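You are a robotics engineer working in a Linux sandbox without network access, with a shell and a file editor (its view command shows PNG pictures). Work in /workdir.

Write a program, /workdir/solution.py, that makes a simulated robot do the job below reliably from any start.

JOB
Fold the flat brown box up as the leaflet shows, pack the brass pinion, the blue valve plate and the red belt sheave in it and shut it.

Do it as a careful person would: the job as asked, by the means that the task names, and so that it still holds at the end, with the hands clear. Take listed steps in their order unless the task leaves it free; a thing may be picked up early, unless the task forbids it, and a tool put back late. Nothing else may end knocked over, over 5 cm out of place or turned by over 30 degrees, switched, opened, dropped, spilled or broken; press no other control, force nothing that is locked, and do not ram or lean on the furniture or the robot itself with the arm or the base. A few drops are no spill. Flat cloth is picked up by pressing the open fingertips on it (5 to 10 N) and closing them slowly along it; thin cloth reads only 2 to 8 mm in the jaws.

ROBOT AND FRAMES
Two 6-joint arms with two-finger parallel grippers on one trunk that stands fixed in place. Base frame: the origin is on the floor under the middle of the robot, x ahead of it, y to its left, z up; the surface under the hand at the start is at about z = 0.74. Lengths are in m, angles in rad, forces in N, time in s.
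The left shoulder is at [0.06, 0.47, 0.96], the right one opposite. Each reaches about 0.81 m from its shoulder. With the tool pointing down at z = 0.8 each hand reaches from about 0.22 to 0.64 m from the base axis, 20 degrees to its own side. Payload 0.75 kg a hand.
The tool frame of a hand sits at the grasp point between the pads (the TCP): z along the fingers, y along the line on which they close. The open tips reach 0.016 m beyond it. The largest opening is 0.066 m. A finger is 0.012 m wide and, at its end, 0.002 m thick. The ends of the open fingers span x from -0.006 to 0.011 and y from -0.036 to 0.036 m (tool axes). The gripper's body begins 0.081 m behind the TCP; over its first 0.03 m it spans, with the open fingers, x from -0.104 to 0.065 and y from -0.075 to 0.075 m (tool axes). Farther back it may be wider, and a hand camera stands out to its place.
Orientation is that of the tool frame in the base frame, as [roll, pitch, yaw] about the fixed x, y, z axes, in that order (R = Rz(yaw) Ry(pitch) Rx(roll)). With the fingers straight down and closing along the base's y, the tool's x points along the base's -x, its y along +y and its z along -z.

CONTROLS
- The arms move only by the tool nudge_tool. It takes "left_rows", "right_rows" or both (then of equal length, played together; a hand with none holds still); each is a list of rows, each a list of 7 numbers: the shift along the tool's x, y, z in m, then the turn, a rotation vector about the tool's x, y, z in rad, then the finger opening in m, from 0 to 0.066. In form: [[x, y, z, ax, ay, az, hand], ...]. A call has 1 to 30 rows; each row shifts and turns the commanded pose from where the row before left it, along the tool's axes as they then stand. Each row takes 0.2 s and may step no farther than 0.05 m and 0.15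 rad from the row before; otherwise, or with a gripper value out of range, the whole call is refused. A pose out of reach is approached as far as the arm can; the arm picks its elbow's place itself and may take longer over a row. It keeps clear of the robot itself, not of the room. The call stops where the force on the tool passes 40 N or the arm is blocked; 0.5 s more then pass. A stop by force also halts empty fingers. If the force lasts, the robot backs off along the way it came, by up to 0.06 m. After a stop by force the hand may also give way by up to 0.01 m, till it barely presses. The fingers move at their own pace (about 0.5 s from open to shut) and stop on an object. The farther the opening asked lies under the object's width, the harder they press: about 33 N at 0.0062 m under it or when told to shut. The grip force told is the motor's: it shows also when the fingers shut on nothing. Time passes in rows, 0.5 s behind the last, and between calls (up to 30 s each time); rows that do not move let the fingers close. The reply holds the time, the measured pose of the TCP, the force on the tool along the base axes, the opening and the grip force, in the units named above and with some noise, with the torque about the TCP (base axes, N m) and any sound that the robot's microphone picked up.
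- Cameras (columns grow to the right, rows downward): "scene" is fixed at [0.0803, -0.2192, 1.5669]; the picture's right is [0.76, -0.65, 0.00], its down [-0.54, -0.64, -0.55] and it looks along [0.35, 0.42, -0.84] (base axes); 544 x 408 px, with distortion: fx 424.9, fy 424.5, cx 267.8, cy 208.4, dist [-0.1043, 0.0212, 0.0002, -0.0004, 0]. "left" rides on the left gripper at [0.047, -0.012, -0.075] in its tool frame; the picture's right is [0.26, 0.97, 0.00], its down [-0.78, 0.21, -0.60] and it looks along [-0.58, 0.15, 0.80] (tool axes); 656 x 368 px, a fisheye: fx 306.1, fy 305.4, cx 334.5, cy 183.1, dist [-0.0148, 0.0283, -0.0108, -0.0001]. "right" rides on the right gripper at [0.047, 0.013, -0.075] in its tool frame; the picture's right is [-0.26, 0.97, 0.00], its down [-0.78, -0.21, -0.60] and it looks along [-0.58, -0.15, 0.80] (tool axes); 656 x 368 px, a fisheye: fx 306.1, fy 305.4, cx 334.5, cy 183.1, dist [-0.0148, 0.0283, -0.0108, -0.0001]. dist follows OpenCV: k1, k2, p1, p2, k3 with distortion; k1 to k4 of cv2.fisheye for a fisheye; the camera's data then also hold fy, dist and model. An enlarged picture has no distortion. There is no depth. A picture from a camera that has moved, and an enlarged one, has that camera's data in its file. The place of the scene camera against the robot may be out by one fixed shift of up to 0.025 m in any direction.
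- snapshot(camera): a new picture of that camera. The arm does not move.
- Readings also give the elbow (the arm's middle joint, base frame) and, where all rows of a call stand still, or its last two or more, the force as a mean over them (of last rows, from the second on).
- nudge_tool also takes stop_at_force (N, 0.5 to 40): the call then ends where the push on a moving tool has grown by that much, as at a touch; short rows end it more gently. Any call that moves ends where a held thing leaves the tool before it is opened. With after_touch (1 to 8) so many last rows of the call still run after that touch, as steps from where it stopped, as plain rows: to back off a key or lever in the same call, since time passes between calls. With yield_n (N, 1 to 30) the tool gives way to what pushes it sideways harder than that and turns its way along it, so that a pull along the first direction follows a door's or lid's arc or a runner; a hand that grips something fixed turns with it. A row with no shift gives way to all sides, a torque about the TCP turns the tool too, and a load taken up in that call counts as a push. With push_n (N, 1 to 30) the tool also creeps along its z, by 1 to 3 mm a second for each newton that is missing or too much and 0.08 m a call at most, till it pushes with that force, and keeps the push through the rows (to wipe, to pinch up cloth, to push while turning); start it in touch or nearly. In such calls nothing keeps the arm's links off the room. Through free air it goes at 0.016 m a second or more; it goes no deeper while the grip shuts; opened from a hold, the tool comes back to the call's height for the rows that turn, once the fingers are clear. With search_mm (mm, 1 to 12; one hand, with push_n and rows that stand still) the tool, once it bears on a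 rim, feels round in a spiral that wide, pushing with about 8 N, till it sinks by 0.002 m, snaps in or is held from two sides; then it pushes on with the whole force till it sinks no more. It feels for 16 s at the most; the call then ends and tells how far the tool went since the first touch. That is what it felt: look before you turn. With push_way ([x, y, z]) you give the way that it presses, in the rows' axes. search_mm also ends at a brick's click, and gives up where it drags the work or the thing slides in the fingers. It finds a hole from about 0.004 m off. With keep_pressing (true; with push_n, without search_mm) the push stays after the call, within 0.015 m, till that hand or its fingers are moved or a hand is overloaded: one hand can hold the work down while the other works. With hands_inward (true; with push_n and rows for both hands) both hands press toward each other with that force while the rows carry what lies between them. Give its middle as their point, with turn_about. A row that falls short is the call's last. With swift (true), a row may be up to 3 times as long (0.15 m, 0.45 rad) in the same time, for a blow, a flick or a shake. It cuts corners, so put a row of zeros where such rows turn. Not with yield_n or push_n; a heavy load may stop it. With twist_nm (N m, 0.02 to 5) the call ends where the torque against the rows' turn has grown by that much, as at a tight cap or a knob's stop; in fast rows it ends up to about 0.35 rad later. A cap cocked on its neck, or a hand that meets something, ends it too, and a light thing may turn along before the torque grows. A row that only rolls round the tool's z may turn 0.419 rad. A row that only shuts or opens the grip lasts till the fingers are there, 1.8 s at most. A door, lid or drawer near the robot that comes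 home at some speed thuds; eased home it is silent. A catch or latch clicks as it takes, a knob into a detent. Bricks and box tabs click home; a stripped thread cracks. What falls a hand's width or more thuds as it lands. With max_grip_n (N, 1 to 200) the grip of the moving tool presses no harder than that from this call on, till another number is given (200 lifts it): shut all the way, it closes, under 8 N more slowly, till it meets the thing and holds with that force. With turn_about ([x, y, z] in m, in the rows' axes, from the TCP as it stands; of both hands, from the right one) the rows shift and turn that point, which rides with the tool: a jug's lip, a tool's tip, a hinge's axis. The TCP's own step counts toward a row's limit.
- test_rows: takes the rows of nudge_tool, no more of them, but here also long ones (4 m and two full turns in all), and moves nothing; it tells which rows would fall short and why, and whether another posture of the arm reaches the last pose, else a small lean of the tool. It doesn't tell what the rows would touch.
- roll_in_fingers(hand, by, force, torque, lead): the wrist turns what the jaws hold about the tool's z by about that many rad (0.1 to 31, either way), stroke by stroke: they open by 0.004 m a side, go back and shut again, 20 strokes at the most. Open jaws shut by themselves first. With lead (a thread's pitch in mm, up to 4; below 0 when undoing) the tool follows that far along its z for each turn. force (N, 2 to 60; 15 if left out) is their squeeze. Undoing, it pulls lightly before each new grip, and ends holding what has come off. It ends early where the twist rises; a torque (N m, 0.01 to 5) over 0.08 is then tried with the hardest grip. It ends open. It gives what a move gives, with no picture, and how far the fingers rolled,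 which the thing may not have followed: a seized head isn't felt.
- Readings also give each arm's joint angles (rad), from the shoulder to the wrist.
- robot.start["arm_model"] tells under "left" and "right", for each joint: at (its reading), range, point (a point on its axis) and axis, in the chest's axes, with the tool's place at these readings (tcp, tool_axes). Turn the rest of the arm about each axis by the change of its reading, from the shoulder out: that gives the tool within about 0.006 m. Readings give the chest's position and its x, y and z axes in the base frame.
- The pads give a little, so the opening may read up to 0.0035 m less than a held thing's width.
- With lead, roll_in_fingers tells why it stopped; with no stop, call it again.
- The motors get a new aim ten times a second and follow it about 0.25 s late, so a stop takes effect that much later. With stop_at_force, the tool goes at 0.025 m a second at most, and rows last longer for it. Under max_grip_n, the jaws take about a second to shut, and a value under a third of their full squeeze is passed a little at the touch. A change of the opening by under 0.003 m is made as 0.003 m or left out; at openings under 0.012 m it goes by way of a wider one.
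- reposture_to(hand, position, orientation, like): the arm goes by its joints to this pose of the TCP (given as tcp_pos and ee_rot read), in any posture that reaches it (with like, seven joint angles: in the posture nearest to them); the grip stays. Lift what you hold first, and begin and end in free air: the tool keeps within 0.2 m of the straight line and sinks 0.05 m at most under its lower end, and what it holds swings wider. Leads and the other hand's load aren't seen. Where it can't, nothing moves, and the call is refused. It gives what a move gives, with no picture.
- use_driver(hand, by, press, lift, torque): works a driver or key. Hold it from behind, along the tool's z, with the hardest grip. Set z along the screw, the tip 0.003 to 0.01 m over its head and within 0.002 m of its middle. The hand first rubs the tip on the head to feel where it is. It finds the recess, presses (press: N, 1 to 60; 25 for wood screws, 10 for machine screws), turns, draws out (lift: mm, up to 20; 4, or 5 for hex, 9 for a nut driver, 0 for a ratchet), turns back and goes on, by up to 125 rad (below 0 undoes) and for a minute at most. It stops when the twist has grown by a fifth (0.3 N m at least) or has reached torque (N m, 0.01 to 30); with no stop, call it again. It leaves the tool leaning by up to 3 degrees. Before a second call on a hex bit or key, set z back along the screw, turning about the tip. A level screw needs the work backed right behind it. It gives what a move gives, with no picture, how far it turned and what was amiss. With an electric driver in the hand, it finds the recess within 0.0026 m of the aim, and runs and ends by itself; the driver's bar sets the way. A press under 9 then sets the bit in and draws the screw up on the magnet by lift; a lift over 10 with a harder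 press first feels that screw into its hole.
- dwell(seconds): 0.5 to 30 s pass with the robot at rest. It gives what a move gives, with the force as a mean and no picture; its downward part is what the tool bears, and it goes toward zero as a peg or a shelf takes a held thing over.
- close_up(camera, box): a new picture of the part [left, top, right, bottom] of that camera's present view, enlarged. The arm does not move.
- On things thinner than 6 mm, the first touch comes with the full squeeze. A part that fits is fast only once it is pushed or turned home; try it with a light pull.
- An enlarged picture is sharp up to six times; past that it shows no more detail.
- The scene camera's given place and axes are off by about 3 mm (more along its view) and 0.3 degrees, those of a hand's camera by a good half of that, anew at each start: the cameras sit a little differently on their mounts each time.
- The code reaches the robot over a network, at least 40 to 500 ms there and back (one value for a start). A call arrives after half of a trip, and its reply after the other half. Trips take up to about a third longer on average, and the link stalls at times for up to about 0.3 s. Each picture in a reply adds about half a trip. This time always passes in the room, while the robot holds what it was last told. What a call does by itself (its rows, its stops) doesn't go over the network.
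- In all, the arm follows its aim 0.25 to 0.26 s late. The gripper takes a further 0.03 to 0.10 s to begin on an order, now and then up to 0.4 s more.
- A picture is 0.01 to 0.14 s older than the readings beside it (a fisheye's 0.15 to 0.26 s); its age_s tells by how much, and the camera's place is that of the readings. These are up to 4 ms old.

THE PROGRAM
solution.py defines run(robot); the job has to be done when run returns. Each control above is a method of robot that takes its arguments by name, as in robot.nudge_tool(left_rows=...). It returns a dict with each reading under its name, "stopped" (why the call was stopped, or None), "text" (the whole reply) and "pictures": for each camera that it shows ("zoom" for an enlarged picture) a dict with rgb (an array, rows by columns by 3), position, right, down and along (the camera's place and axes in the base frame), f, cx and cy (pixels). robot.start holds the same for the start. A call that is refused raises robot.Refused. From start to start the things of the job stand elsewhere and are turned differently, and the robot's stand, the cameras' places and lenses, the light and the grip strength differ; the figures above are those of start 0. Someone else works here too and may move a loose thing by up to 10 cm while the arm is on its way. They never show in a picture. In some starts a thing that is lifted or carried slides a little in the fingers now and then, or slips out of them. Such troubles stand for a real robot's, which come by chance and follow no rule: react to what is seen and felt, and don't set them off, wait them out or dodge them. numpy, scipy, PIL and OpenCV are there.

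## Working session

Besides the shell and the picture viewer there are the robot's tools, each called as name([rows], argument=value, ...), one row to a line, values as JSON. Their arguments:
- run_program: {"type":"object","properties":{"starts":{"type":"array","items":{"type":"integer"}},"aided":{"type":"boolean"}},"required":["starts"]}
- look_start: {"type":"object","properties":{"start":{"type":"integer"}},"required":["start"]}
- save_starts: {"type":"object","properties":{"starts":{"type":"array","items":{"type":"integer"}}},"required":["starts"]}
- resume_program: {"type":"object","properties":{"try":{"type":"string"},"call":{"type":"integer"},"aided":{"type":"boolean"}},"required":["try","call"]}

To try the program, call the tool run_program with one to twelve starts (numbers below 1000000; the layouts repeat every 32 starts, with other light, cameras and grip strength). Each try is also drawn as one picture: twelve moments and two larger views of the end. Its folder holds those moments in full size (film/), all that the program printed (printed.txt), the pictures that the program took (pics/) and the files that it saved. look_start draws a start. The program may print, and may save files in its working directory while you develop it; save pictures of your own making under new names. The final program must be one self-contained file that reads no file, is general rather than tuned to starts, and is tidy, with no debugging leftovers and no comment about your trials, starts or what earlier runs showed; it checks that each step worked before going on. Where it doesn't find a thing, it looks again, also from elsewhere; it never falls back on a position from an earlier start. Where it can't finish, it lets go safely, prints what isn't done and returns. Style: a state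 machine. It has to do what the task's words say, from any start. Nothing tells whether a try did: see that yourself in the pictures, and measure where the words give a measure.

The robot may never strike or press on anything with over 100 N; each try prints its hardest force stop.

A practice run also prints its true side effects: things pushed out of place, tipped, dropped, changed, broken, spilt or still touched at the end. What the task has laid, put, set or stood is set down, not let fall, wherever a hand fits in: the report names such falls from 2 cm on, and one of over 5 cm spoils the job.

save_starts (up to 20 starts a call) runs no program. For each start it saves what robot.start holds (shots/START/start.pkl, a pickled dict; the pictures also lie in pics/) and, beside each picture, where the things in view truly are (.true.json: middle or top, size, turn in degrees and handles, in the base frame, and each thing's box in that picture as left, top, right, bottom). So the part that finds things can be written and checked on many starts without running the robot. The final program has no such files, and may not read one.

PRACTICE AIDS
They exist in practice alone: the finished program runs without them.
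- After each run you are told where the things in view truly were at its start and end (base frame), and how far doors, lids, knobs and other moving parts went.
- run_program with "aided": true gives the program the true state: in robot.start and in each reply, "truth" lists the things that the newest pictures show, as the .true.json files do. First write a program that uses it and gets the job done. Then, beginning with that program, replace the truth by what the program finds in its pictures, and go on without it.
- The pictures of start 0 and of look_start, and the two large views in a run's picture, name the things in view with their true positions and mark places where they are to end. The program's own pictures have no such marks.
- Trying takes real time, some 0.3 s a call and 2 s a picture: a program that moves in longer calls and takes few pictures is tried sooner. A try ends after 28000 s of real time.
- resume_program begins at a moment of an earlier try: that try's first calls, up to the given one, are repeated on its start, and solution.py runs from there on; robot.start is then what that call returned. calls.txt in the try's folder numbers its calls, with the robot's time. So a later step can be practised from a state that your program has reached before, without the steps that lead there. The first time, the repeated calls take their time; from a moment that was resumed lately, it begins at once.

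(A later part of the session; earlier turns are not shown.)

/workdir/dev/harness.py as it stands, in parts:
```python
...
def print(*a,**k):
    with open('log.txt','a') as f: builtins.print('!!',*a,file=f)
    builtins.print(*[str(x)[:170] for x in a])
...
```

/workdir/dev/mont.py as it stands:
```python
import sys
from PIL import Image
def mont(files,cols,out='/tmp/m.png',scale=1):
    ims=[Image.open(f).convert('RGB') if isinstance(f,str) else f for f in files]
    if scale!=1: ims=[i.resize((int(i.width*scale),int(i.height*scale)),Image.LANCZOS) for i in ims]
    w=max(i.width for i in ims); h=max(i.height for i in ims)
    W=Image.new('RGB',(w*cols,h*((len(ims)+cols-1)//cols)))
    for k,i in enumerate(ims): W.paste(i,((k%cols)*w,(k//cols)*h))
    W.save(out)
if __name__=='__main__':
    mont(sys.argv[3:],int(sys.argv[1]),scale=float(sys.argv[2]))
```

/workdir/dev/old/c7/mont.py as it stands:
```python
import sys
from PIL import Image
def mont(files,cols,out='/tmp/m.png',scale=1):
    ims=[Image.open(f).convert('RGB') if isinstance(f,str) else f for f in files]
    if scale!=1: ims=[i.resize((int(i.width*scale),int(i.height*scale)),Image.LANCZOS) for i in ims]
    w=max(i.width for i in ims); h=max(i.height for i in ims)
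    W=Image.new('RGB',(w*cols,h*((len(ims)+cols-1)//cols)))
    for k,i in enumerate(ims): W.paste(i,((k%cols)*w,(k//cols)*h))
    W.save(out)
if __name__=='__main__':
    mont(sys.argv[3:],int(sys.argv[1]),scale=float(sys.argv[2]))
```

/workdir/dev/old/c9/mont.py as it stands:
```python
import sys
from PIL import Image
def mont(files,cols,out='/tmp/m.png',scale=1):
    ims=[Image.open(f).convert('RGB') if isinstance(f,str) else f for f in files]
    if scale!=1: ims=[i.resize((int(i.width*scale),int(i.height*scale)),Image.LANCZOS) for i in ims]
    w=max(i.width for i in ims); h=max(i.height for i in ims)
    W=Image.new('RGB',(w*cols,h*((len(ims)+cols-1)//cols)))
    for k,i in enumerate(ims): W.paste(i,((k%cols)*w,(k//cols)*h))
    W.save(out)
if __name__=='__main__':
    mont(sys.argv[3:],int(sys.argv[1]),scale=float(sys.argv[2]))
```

run_program(starts=[14,6,10,53], aided=true)

```text
start 14: the program ran to its end; ended at 217 s after 131 calls; force stops 0; side effects: none; picture: runs/110_start14/film.png
truly, at the start (base frame, m): flat brown box middle [0.419, 0.017, 0.741], turned -7.0 degrees; brass pinion middle [0.292, -0.276, 0.749], turned -168.0 degrees; flat brown box inside top [0.419, 0.019, 0.743], turned -7.0 degrees; blue valve plate middle [0.323, -0.189, 0.749], turned 29.0 degrees; red belt sheave middle [0.602, -0.138, 0.749], turned -168.0 degrees; flat brown box left back ear middle [0.319, 0.13, 0.741], turned to 0.0 degrees (shut 90.0, open 0.0); flat brown box left side middle [0.306, 0.032, 0.741], turned to 0.0 degrees (shut 90.0, open 0.0); flat brown box back wall middle [0.432, 0.116, 0.741], turned to -0.0 degrees (shut 90.0, open 0.0); flat brown box left lid wing middle [0.341, 0.225, 0.741], turned to 0.0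 degrees (shut 90.0, open 0.0); flat brown box lid middle [0.444, 0.209, 0.741], turned to 0.0 degrees (shut 90.0, open 0.0); flat brown box left front ear middle [0.292, -0.069, 0.741], turned to -0.0 degrees (shut 90.0, open 0.0); flat brown box inner wall middle [0.399, -0.132, 0.741], turned to 0.0 degrees (shut 90.0, open 0.0); flat brown box front wall middle [0.406, -0.081, 0.741], turned to -0.0 degrees (shut 90.0, open 0.0); flat brown box right back ear middle [0.545, 0.1, 0.741], turned to 0.0 degrees (shut 90.0, open 0.0); flat brown box wall top middle [0.402, -0.107, 0.741], turned to -0.0 degrees (shut 90.0, open 0.0); flat brown box right side middle [0.532, 0.002, 0.741], turned to 0.0 degrees (shut 90.0, open 0.0)
truly, at the end (base frame, m): flat brown box middle [0.388, 0.082, 0.742], turned -2.0 degrees; brass pinion middle [0.292, -0.276, 0.749], turned -168.0 degrees; flat brown box inside top [0.388, 0.083, 0.743], turned -2.0 degrees; blue valve plate middle [0.376, -0.237, 0.749], turned 36.0 degrees; red belt sheave middle [0.56, -0.234, 0.749], turned -175.0 degrees; flat brown box lid middle [0.393, 0.275, 0.741], turned to 0.0 degrees (shut 90.0, open 0.0); flat brown box inner wall middle [0.384, -0.069, 0.742], turned to 0.1 degrees (shut 90.0, open 0.0); flat brown box wall top middle [0.385, -0.044, 0.742], turned to -0.1 degrees (shut 90.0, open 0.0); flat brown box front wall middle [0.385, -0.018, 0.742], turned to -0.0 degrees (shut 90.0, open 0.0); flat brown box lid flap middle [0.396, 0.364, 0.742], turned to 0.1 degrees (shut 90.0, open 0.0); flat brown box back wall middle [0.391, 0.181, 0.742], turned to -0.0 degrees (shut 90.0, open 0.0); flat brown box right lid wing middle [0.498, 0.275, 0.742], turned to 0.1 degrees (shut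 90.0, open 0.0); flat brown box left lid wing middle [0.289, 0.28, 0.742], turned to 0.0 degrees (shut 90.0, open 0.0); flat brown box right front ear middle [0.499, -0.023, 0.742], turned to 0.1 degrees (shut 90.0, open 0.0); flat brown box left front ear middle [0.271, -0.017, 0.742], turned to 0.1 degrees (shut 90.0, open 0.0); flat brown box right back ear middle [0.505, 0.177, 0.742], turned to 0.4 degrees (shut 90.0, open 0.0)
truly, parts that move: flat brown box left back ear turns from 90 (shut) to 0 (open) degrees: 0 at the start, -0.1 to 0.5 on the way, 0.5 at the end; flat brown box left side turns from 90 (shut) to 0 (open) degrees: 0 at the start, -0.1 to 0.1 on the way, 0 at the end; flat brown box back wall turns from 90 (shut) to 0 (open) degrees: -0 at the start, -0.1 to -0 on the way, -0 at the end; flat brown box left lid wing turns from 90 (shut) to 0 (open) degrees: 0 at the start, 0 to 0.1 on the way, 0 at the end; flat brown box lid turns from 90 (shut) to 0 (open) degrees: 0 at the start, 0 to 0.1 on the way, 0 at the end; flat brown box left front ear turns from 90 (shut) to 0 (open) degrees: -0 at the start, -0 to 0.3 on the way, 0.1 at the end; flat brown box inner wall turns from 90 (shut) to 0 (open) degrees: 0 at the start, 0 to 0.1 on the way, 0.1 at the end; flat brown box front wall turns from 90 (shut) to 0 (open) degrees: -0 at the start, -0 to 0.2 on the way, -0 at the end
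fS=0 nS=0 fFE=0 nFE=0 fBE=0 nBE=0 FW=-0 WT=-0 IW=0 BW=-0 L=0 fW=0 nW=0 FL=0 real 234

start 6: the program ran to its end; ended at 236 s after 158 calls; force stops 1, the hardest at 49 N; side effects: none; picture: runs/110_start6/film.png
truly, at the start (base frame, m): flat brown box middle [0.382, 0.317, 0.741], turned 2.0 degrees; brass pinion middle [0.418, 0.002, 0.749], turned 59.0 degrees; flat brown box inside top [0.382, 0.319, 0.743], turned 2.0 degrees; blue valve plate middle [0.515, 0.026, 0.749], turned 59.0 degrees; red belt sheave middle [0.465, -0.183, 0.749], turned -172.0 degrees; flat brown box right side middle [0.497, 0.321, 0.741], turned to 0.0 degrees (shut 90.0, open 0.0); flat brown box back wall middle [0.379, 0.417, 0.741], turned to -0.0 degrees (shut 90.0, open 0.0); flat brown box inner wall middle [0.388, 0.167, 0.741], turned to 0.0 degrees (shut 90.0, open 0.0); flat brown box right back ear middle [0.493, 0.42, 0.741], turned to 0.0 degrees (shut 90.0, open 0.0); flat brown box front wall middle [0.386, 0.218, 0.741], turned to -0.0 degrees (shut 90.0, open 0.0); flat brown box right front ear middle [0.5, 0.22, 0.741], turned to -0.0 degrees (shut 90.0, open 0.0); flat brown box wall top middle [0.387, 0.192, 0.741], turned to -0.0 degrees (shut 90.0, open 0.0); flat brown box left side middle [0.268, 0.313, 0.741], turned to 0.0 degrees (shut 90.0, open 0.0); flat brown box left back ear middle [0.265, 0.412, 0.741], turned to 0.0 degrees (shut 90.0, open 0.0); flat brown box lid middle [0.376, 0.511, 0.741], turned to 0.0 degrees (shut 90.0, open 0.0); flat brown box left front ear middle [0.272, 0.212, 0.741], turned to -0.0 degrees (shut 90.0, open 0.0)
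truly, at the end (base frame, m): flat brown box middle [0.386, 0.078, 0.742], turned 0.0 degrees; brass pinion middle [0.352, -0.235, 0.749], turned 45.0 degrees; flat brown box inside top [0.386, 0.079, 0.743], turned 0.0 degrees; blue valve plate middle [0.553, -0.234, 0.749], turned 25.0 degrees; red belt sheave middle [0.454, -0.233, 0.749], turned -177.0 degrees; flat brown box lid middle [0.385, 0.271, 0.742], turned to 0.0 degrees (shut 90.0, open 0.0); flat brown box inner wall middle [0.387, -0.073, 0.741], turned to 0.1 degrees (shut 90.0, open 0.0); flat brown box wall top middle [0.387, -0.048, 0.742], turned to -0.1 degrees (shut 90.0, open 0.0); flat brown box front wall middle [0.387, -0.022, 0.742], turned to -0.0 degrees (shut 90.0, open 0.0); flat brown box lid flap middle [0.385, 0.36, 0.742], turned to 0.1 degrees (shut 90.0, open 0.0); flat brown box right lid wing middle [0.489, 0.274, 0.742], turned to 0.1 degrees (shut 90.0, open 0.0); flat brown box back wall middle [0.386, 0.177, 0.742], turned to -0.0 degrees (shut 90.0, open 0.0); flat brown box left lid wing middle [0.281, 0.273, 0.742], turned to 0.2 degrees (shut 90.0, open 0.0); flat brown box left front ear middle [0.273, -0.025, 0.742], turned to 0.1 degrees (shut 90.0, open 0.0); flat brown box right front ear middle [0.501, -0.023, 0.742], turned to 0.1 degrees (shut 90.0, open 0.0); flat brown box right back ear middle [0.5, 0.177, 0.742], turned to 1.0 degrees (shut 90.0, open 0.0)
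truly, parts that move: flat brown box right side turns from 90 (shut) to 0 (open) degrees: 0 at the start, -0.1 to 0 on the way, 0 at the end; flat brown box back wall turns from 90 (shut) to 0 (open) degrees: -0 at the start, -0.1 to -0 on the way, -0 at the end; flat brown box inner wall turns from 90 (shut) to 0 (open) degrees: 0 at the start, 0 to 0.1 on the way, 0.1 at the end; flat brown box right back ear turns from 90 (shut) to 0 (open) degrees: 0 at the start, -0.1 to 1 on the way, 1 at the end; flat brown box front wall turns from 90 (shut) to 0 (open) degrees: -0 at the start, -0 to 0.1 on the way, -0 at the end; flat brown box right front ear turns from 90 (shut) to 0 (open) degrees: -0 at the start, -0 to 0.2 on the way, 0.1 at the end; flat brown box wall top turns from 90 (shut) to 0 (open) degrees: -0 at the start, -0.1 to 0.1 on the way, -0.1 at the end; flat brown box left side turns from 90 (shut) to 0 (open) degrees: 0 at the start, -0.1 to 0.1 on the way, -0 at the end
Trying to turn the blank round: a move was cut short: right hand out of reach, approached as far as the arm can: row 15 (row 15: the arm would meet the robot's body; shor
Trying to turn the blank round: a move was cut short: stopped in row 20 (left hand): the force on the tool passed its limit at 49 N (the readings are from after the stop)
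fS=0 nS=-0 fFE=0 nFE=0 fBE=1 nBE=0 FW=-0 WT=-0 IW=0 BW=-0 L=0 fW=0 nW=0 FL=0 real 259

start 10: the program ran to its end; ended at 232 s after 130 calls; force stops 1, the hardest at 44 N; side effects: none; picture: runs/110_start10/film.png
truly, at the start (base frame, m): flat brown box middle [0.387, 0.083, 0.741], turned -37.0 degrees; brass pinion middle [0.284, -0.095, 0.749], turned 175.0 degrees; flat brown box inside top [0.388, 0.085, 0.743], turned -37.0 degrees; blue valve plate middle [0.391, -0.317, 0.749], turned -6.0 degrees; red belt sheave middle [0.551, -0.123, 0.749], turned -70.0 degrees; flat brown box front wall middle [0.327, 0.004, 0.741], turned to -0.0 degrees (shut 90.0, open 0.0); flat brown box left side middle [0.295, 0.152, 0.741], turned to 0.0 degrees (shut 90.0, open 0.0); flat brown box wall top middle [0.312, -0.017, 0.741], turned to -0.0 degrees (shut 90.0, open 0.0); flat brown box left front ear middle [0.235, 0.07, 0.741], turned to -0.0 degrees (shut 90.0, open 0.0); flat brown box inner wall middle [0.297, -0.037, 0.741], turned to 0.0 degrees (shut 90.0, open 0.0); flat brown box back wall middle [0.446, 0.163, 0.741], turned to -0.0 degrees (shut 90.0, open 0.0); flat brown box left back ear middle [0.355, 0.231, 0.741], turned to 0.0 degrees (shut 90.0, open 0.0); flat brown box right side middle [0.478, 0.015, 0.741], turned to 0.0 degrees (shut 90.0, open 0.0); flat brown box right front ear middle [0.417, -0.066, 0.741], turned to -0.0 degrees (shut 90.0, open 0.0); flat brown box right back ear middle [0.537, 0.094, 0.741], turned to 0.0 degrees (shut 90.0, open 0.0); flat brown box lid middle [0.503, 0.238, 0.741], turned to 0.0 degrees (shut 90.0, open 0.0)
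truly, at the end (base frame, m): flat brown box middle [0.383, 0.088, 0.742], turned -1.0 degrees; brass pinion middle [0.317, -0.232, 0.749], turned 98.0 degrees; flat brown box inside top [0.383, 0.09, 0.743], turned -1.0 degrees; blue valve plate middle [0.391, -0.317, 0.749], turned -6.0 degrees; red belt sheave middle [0.482, -0.229, 0.749], turned -71.0 degrees; flat brown box lid middle [0.388, 0.281, 0.741], turned to 0.0 degrees (shut 90.0, open 0.0); flat brown box inner wall middle [0.379, -0.063, 0.741], turned to 0.1 degrees (shut 90.0, open 0.0); flat brown box wall top middle [0.38, -0.037, 0.742], turned to -0.1 degrees (shut 90.0, open 0.0); flat brown box front wall middle [0.381, -0.011, 0.742], turned to -0.0 degrees (shut 90.0, open 0.0); flat brown box lid flap middle [0.39, 0.371, 0.742], turned to 0.1 degrees (shut 90.0, open 0.0); flat brown box back wall middle [0.385, 0.187, 0.742], turned to -0.0 degrees (shut 90.0, open 0.0); flat brown box left lid wing middle [0.284, 0.287, 0.742], turned to 0.1 degrees (shut 90.0, open 0.0); flat brown box right lid wing middle [0.492, 0.282, 0.742], turned to 0.1 degrees (shut 90.0, open 0.0); flat brown box right front ear middle [0.495, -0.017, 0.742], turned to 0.2 degrees (shut 90.0, open 0.0); flat brown box left front ear middle [0.267, -0.011, 0.742], turned to 0.3 degrees (shut 90.0, open 0.0); flat brown box left back ear middle [0.272, 0.189, 0.742], turned to 0.6 degrees (shut 90.0, open 0.0)
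truly, parts that move: flat brown box front wall turns from 90 (shut) to 0 (open) degrees: -0 at the start, -0 to 0.5 on the way, -0 at the end; flat brown box left side turns from 90 (shut) to 0 (open) degrees: 0 at the start, -0.1 to 0 on the way, 0 at the end; flat brown box wall top turns from 90 (shut) to 0 (open) degrees: -0 at the start, -0.1 to 0.3 on the way, -0.1 at the end; flat brown box left front ear turns from 90 (shut) to 0 (open) degrees: -0 at the start, -0 to 0.6 on the way, 0.3 at the end; flat brown box inner wall turns from 90 (shut) to 0 (open) degrees: 0 at the start, 0 to 0.1 on the way, 0.1 at the end; flat brown box back wall turns from 90 (shut) to 0 (open) degrees: -0 at the start, -0.1 to 0.1 on the way, -0 at the end; flat brown box left back ear turns from 90 (shut) to 0 (open) degrees: 0 at the start, 0 to 0.6 on the way, 0.6 at the end; flat brown box right side turns from 90 (shut) to 0 (open) degrees: 0 at the start, -0.1 to 0.1 on the way, 0 at the end
Trying to turn the blank round: a move was cut short: right hand out of reach, approached as far as the arm can: row 14 (row 14: the arm would meet the robot's body; shor
Trying to turn the blank round: a move was cut short: stopped in row 29 (left hand): the force on the tool passed its limit at 44 N (the readings are from after the stop)
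fS=0 nS=0 fFE=0 nFE=0 fBE=0 nBE=1 FW=-0 WT=-0 IW=0 BW=-0 L=0 fW=0 nW=0 FL=0 real 242

start 53: the program ran to its end; ended at 196 s after 140 calls; force stops 0; side effects: none; picture: runs/110_start53/film.png
truly, at the start (base frame, m): flat brown box middle [0.391, 0.177, 0.741], turned -13.0 degrees; brass pinion middle [0.413, -0.061, 0.749], turned 31.0 degrees; flat brown box inside top [0.392, 0.178, 0.743], turned -13.0 degrees; blue valve plate middle [0.354, -0.166, 0.749], turned 100.0 degrees; red belt sheave middle [0.648, -0.086, 0.749], turned 0.0 degrees; flat brown box inner wall middle [0.358, 0.03, 0.741], turned to 0.0 degrees (shut 90.0, open 0.0); flat brown box wall top middle [0.364, 0.055, 0.741], turned to -0.0 degrees (shut 90.0, open 0.0); flat brown box left front ear middle [0.258, 0.102, 0.741], turned to -0.0 degrees (shut 90.0, open 0.0); flat brown box right front ear middle [0.48, 0.052, 0.741], turned to -0.0 degrees (shut 90.0, open 0.0); flat brown box front wall middle [0.369, 0.08, 0.741], turned to -0.0 degrees (shut 90.0, open 0.0); flat brown box left side middle [0.28, 0.202, 0.741], turned to 0.0 degrees (shut 90.0, open 0.0); flat brown box left back ear middle [0.302, 0.298, 0.741], turned to 0.0 degrees (shut 90.0, open 0.0); flat brown box back wall middle [0.413, 0.274, 0.741], turned to -0.0 degrees (shut 90.0, open 0.0); flat brown box right side middle [0.503, 0.152, 0.741], turned to 0.0 degrees (shut 90.0, open 0.0); flat brown box right back ear middle [0.524, 0.248, 0.741], turned to 0.0 degrees (shut 90.0, open 0.0); flat brown box left lid wing middle [0.333, 0.391, 0.741], turned to 0.0 degrees (shut 90.0, open 0.0)
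truly, at the end (base frame, m): flat brown box middle [0.383, 0.086, 0.742], turned -1.0 degrees; brass pinion middle [0.457, -0.27, 0.749], turned 9.0 degrees; flat brown box inside top [0.383, 0.088, 0.743], turned -1.0 degrees; blue valve plate middle [0.356, -0.231, 0.749], turned 37.0 degrees; red belt sheave middle [0.557, -0.234, 0.749], turned -7.0 degrees; flat brown box lid middle [0.388, 0.28, 0.741], turned to 0.0 degrees (shut 90.0, open 0.0); flat brown box inner wall middle [0.379, -0.064, 0.741], turned to 0.0 degrees (shut 90.0, open 0.0); flat brown box wall top middle [0.379, -0.039, 0.742], turned to -0.0 degrees (shut 90.0, open 0.0); flat brown box front wall middle [0.38, -0.013, 0.742], turned to 0.0 degrees (shut 90.0, open 0.0); flat brown box lid flap middle [0.39, 0.369, 0.742], turned to 0.1 degrees (shut 90.0, open 0.0); flat brown box back wall middle [0.385, 0.186, 0.742], turned to -0.0 degrees (shut 90.0, open 0.0); flat brown box right lid wing middle [0.492, 0.28, 0.742], turned to 0.1 degrees (shut 90.0, open 0.0); flat brown box left lid wing middle [0.284, 0.285, 0.742], turned to 0.1 degrees (shut 90.0, open 0.0); flat brown box right front ear middle [0.494, -0.018, 0.742], turned to 0.2 degrees (shut 90.0, open 0.0); flat brown box left front ear middle [0.266, -0.012, 0.742], turned to 0.0 degrees (shut 90.0, open 0.0); flat brown box right back ear middle [0.499, 0.182, 0.742], turned to 0.2 degrees (shut 90.0, open 0.0)
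truly, parts that move: flat brown box inner wall turns from 90 (shut) to 0 (open) degrees: 0 at the start, 0 to 0.1 on the way, 0 at the end; flat brown box wall top turns from 90 (shut) to 0 (open) degrees: -0 at the start, -0.1 to 0.3 on the way, -0 at the end; flat brown box left front ear turns from 90 (shut) to 0 (open) degrees: -0 at the start, -0 to 0.2 on the way, 0 at the end; flat brown box right front ear turns from 90 (shut) to 0 (open) degrees: -0 at the start, -0.1 to 0.2 on the way, 0.2 at the end; flat brown box front wall turns from 90 (shut) to 0 (open) degrees: -0 at the start, -0.2 to -0 on the way, 0 at the end; flat brown box left side turns from 90 (shut) to 0 (open) degrees: 0 at the start, -0.1 to 0 on the way, 0 at the end; flat brown box left back ear turns from 90 (shut) to 0 (open) degrees: 0 at the start, 0 to 0.7 on the way, 0.7 at the end; flat brown box back wall turns from 90 (shut) to 0 (open) degrees: -0 at the start, -0.1 to -0 on the way, -0 at the end
fS=0 nS=0 fFE=0 nFE=0 fBE=0 nBE=1 FW=0 WT=-0 IW=0 BW=-0 L=0 fW=0 nW=0 FL=0 real 222
```

```bash
cd /workdir && for d in $(ls -dt runs/* | head -4); do echo $d; awk '/## call.*TURN/{p=1} p' $d/log.txt | grep -oE "@\[.*\]-?[0-9]+|!!.*" | uniq | tr '\n' ' '; echo; done
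```

```text
runs/110_start6
@[0.382, 0.317]2 @[0.363, 0.067]5 @[0.386, 0.055]44 @[0.415, 0.087]83 @[0.396, 0.134]123 @[0.365, 0.16]161 !! Trying to turn the blank round: a move was cut short: right hand out of reach, approached as far as the arm can: row 15 (row 15: the arm would meet the robot's body; short by 0.005 m and 0.017 rad) !! Trying to turn the blank round: a move was cut short: stopped in row 20 (left hand): the force on the tool passed its limit at 49 N (the readings are from after the stop); the commanded pose is now the measured one @[0.391, 0.121]117 @[0.404, 0.079]79 @[0.403, 0.047]47 @[0.363, 0.028]8 @[0.386, 0.078]0 !! fS=0 nS=-0 fFE=0 nFE=0 fBE=1 nBE=0 FW=-0 WT=-0 IW=0 BW=-0 L=0 fW=0 nW=0 FL=0 real 259 
runs/110_start10
@[0.387, 0.083]-37 @[0.309, 0.052]-36 @[0.289, 0.076]-72 @[0.29, 0.077]-72 @[0.285, 0.12]-111 !! Trying to turn the blank round: a move was cut short: right hand out of reach, approached as far as the arm can: row 14 (row 14: the arm would meet the robot's body; short by 0.006 m and 0.017 rad) @[0.321, 0.15]-151 !! Trying to turn the blank round: a move was cut short: stopped in row 29 (left hand): the force on the tool passed its limit at 44 N (the readings are from after the stop); the commanded pose is now the measured one @[0.323, 0.151]-152 @[0.298, 0.133]-117 @[0.286, 0.092]-80 @[0.304, 0.058]-43 @[0.343, 0.047]-7 @[0.383, 0.088]-1 !! fS=0 nS=0 fFE=0 nFE=0 fBE=0 nBE=1 FW=-0 WT=-0 IW=0 BW=-0 L=0 fW=0 nW=0 FL=0 real 242 
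runs/110_start14
@[0.419, 0.017]-7 @[0.343, 0.031]-8 @[0.316, 0.042]-43 @[0.284, 0.087]-83 @[0.296, 0.127]-124 @[0.326, 0.149]-161 @[0.29, 0.126]-118 @[0.291, 0.094]-85 @[0.292, 0.094]-85 @[0.302, 0.057]-48 @[0.342, 0.041]-8 @[0.388, 0.082]-2 !! fS=0 nS=0 fFE=0 nFE=0 fBE=0 nBE=0 FW=-0 WT=-0 IW=0 BW=-0 L=0 fW=0 nW=0 FL=0 real 234 
runs/110_start53
@[0.391, 0.177]-13 @[0.342, 0.05]-15 @[0.3, 0.065]-57 @[0.287, 0.109]-99 @[0.31, 0.147]-140 @[0.333, 0.158]-165 @[0.301, 0.132]-122 @[0.29, 0.089]-80 @[0.309, 0.053]-40 @[0.346, 0.041]-6 @[0.383, 0.086]-1 !! fS=0 nS=0 fFE=0 nFE=0 fBE=0 nBE=1 FW=0 WT=-0 IW=0 BW=-0 L=0 fW=0 nW=0 FL=0 real 222 
```

```bash
cd /workdir && grep -B3 -A2 '!! Try' runs/110_start6/log.txt runs/110_start10/log.txt -h| cut -c1-150; python3 dev/mont.py 1 0.8 $(for s in 6 10; do for n in $(grep -B2 '!! Try' runs/110_start$s/log.txt | grep -oE '^look [0-9]+' | cut -d' ' -f2); do printf "runs/110_start$s/d_%03d.jpg " $n; done; done)
```

```text
look 107 [246, 108, 162] m0.05 t=164 d[1 3]1 @[0.365, 0.16]161
look 111 [217, 65, 99] m0.02 t=168 d[1 3]1 @[0.365, 0.16]161
   drag l -18 F[ 0. -1. 27.] z1 r -18 F[-2. -1. 17.] z-3
!! Trying to turn the blank round: a move was cut short: right hand out of reach, approached as far as the arm can: row 15 (row 15: the arm would meet
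## call 115 TURN real 186
!! Trying to turn the blank round: a move was cut short: stopped in row 20 (left hand): the force on the tool passed its limit at 49 N (the readings a
look 121 [242, 252, 299] m0.28 t=187 d[1 3]0 @[0.391, 0.121]117
## call 121 TURN real 195
--
look 70 [319, 149, 113] m0.03 t=122 d[ 2 -2]0 @[0.285, 0.12]-111
look 74 [275, 71, 44] m0.02 t=129 d[ 1 -2]0 @[0.285, 0.12]-111
   drag l -18 F[-0.  3. 32.] z2 r -18 F[ 0.  3. 20.] z-1
!! Trying to turn the blank round: a move was cut short: right hand out of reach, approached as far as the arm can: row 14 (row 14: the arm would meet
look 80 [320, 380, 372] m0.12 t=142 d[ 2 -3]-0 @[0.321, 0.15]-151
## call 80 TURN real 139
!! Trying to turn the blank round: a move was cut short: stopped in row 29 (left hand): the force on the tool passed its limit at 44 N (the readings a
look 85 [355, 387, 350] m0.00 t=158 d[ 2 -3]0 @[0.323, 0.151]-152
## call 85 TURN real 151
```

View /tmp/m.png

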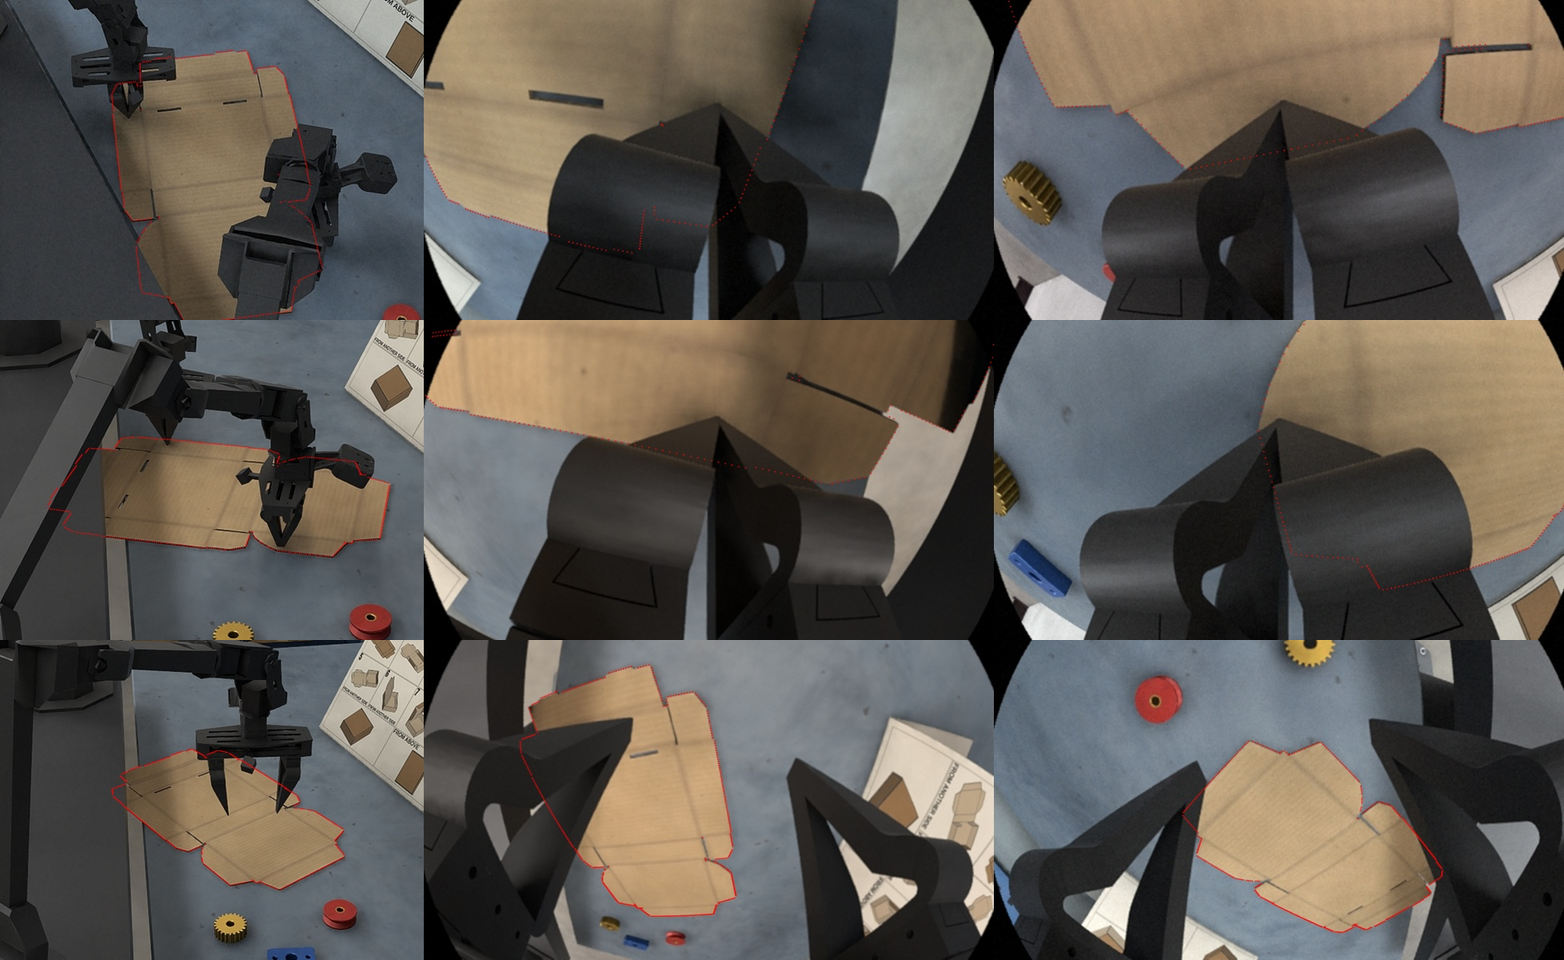

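```bash
cd /workdir && sed -n 111,117p runs/110_start6/calls.txt; cat > solution.py <<'E'
def run(robot):
    print(robot.start['text'][:1500])
E
```

```text
111 168.4 s snapshot
112 172.3 s nudge_tool
113 173.2 s nudge_tool
114 174.1 s nudge_tool
115 174.9 s nudge_tool
116 179.4 s nudge_tool
117 186.1 s nudge_tool
```

resume_program(try="110_start6", call=113, aided=true)

```text
start 6: the program ran to its end; ended at 173 s after 0 calls; force stops 0; side effects: sb box left dust is still touched; sb box right side is still touched; picture: runs/111_start6/film.png
truly, at the start (base frame, m): flat brown box middle [0.382, 0.317, 0.741], turned 2.0 degrees; brass pinion middle [0.418, 0.002, 0.749], turned 59.0 degrees; flat brown box inside top [0.382, 0.319, 0.743], turned 2.0 degrees; blue valve plate middle [0.515, 0.026, 0.749], turned 59.0 degrees; red belt sheave middle [0.465, -0.183, 0.749], turned -172.0 degrees; flat brown box right side middle [0.497, 0.321, 0.741], turned to 0.0 degrees (shut 90.0, open 0.0); flat brown box back wall middle [0.379, 0.417, 0.741], turned to -0.0 degrees (shut 90.0, open 0.0); flat brown box inner wall middle [0.388, 0.167, 0.741], turned to 0.0 degrees (shut 90.0, open 0.0); flat brown box right back ear middle [0.493, 0.42, 0.741], turned to 0.0 degrees (shut 90.0, open 0.0); flat brown box front wall middle [0.386, 0.218, 0.741], turned to -0.0 degrees (shut 90.0, open 0.0); flat brown box right front ear middle [0.5, 0.22, 0.741], turned to -0.0 degrees (shut 90.0, open 0.0); flat brown box wall top middle [0.387, 0.192, 0.741], turned to -0.0 degrees (shut 90.0, open 0.0); flat brown box left side middle [0.268, 0.313, 0.741], turned to 0.0 degrees (shut 90.0, open 0.0); flat brown box left back ear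 middle [0.265, 0.412, 0.741], turned to 0.0 degrees (shut 90.0, open 0.0); flat brown box lid middle [0.376, 0.511, 0.741], turned to 0.0 degrees (shut 90.0, open 0.0); flat brown box left front ear middle [0.272, 0.212, 0.741], turned to -0.0 degrees (shut 90.0, open 0.0)
truly, at the end (base frame, m): flat brown box middle [0.392, 0.121, 0.742], turned 117.0 degrees; brass pinion middle [0.352, -0.235, 0.749], turned 45.0 degrees; flat brown box inside top [0.391, 0.12, 0.743], turned 117.0 degrees; blue valve plate middle [0.553, -0.234, 0.749], turned 25.0 degrees; red belt sheave middle [0.454, -0.233, 0.749], turned -177.0 degrees; flat brown box left lid wing middle [0.264, -0.061, 0.741], turned to -0.0 degrees (shut 90.0, open 0.0); flat brown box right front ear middle [0.431, 0.269, 0.742], turned to 0.2 degrees (shut 90.0, open 0.0); flat brown box right side middle [0.34, 0.223, 0.741], turned to -0.1 degrees (shut 90.0, open 0.0); flat brown box left back ear middle [0.356, -0.025, 0.742], turned to 0.0 degrees (shut 90.0, open 0.0); flat brown box lid middle [0.22, 0.033, 0.741], turned to 0.0 degrees (shut 90.0, open 0.0); flat brown box front wall middle [0.481, 0.166, 0.742], turned to 0.0 degrees (shut 90.0, open 0.0); flat brown box wall top middle [0.504, 0.178, 0.742], turned to 0.1 degrees (shut 90.0, open 0.0); flat brown box lid flap middle [0.14, -0.007, 0.742], turned to 0.1 degrees (shut 90.0, open 0.0); flat brown box inner wall middle [0.526, 0.189, 0.742], turned to 0.0 degrees (shut 90.0, open 0.0); flat brown box back wall middle [0.304, 0.076, 0.742], turned to -0.1 degrees (shut 90.0, open 0.0); flat brown box right back ear middle [0.252, 0.178, 0.742], turned to 0.5 degrees (shut 90.0, open 0.0)
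truly, parts that move: flat brown box right side turns from 90 (shut) to 0 (open) degrees: 0 at the start, -0.1 to 0 on the way, -0.1 at the end; flat brown box back wall turns from 90 (shut) to 0 (open) degrees: -0 at the start, -0.1 to -0 on the way, -0.1 at the end; flat brown box inner wall turns from 90 (shut) to 0 (open) degrees: 0 at the start, 0 to 0 on the way, 0 at the end; flat brown box right back ear turns from 90 (shut) to 0 (open) degrees: 0 at the start, -0.1 to 0.5 on the way, 0.5 at the end; flat brown box front wall turns from 90 (shut) to 0 (open) degrees: -0 at the start, -0 to -0 on the way, 0 at the end; flat brown box right front ear turns from 90 (shut) to 0 (open) degrees: -0 at the start, -0 to 0.2 on the way, 0.2 at the end; flat brown box wall top turns from 90 (shut) to 0 (open) degrees: -0 at the start, -0 to 0.1 on the way, 0.1 at the end; flat brown box left side turns from 90 (shut) to 0 (open) degrees: 0 at the start, -0.1 to 0 on the way, -0 at the end
clock: 173.2
left_tcp_pos: [0.4048, 0.2534, 0.7594]
left_ee_rot: [-3.109, -0.024, -2.665]
left_contact_force: [-10.2, 1.5, 22.9]
left_torque: [0.0, 0.04, 0.12]
left_gripper_width: 0.0
left_finger_force: 25.0
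left_joint angles: [0.543, 0.546, 0.0, 1.878, 0.059, 0.702, 0.972]
left_elbow: [0.237, 0.363, 1.185]
right_tcp_pos: [0.2639, -0.0668, 0.7624]
right_ee_rot: [-3.087, -0.007, 1.92]
right_contact_force: [6.0, -0.8, 16.1]
right_torque: [0.12, -0.12, 0.21]
right_gripper_width: 0.0
right_finger_force: 25.6
right_joint angles: [1.084, 0.667, 0.0, 1.62, 0.054, 0.89, 2.269]
right_elbow: [0.1691, -0.2651, 1.159]
right hand out of reach, approached as far as the arm can: row 1 (row 1: the arm would meet the robot's body; short by 0.004 m and 0.0 rad)
left joints allow a turn about the tool's z of: [4.014, -2.094]
right joints allow a turn about the tool's z of: [0.0, -2.793]
chest position: [-0.0003, -0.0003, 0.96]
chest axes: [[1.0, 0.0, 0.0005], [0.0, 1.0, 0.0002], [-0.0005, -0.0002, 1.0]]
```

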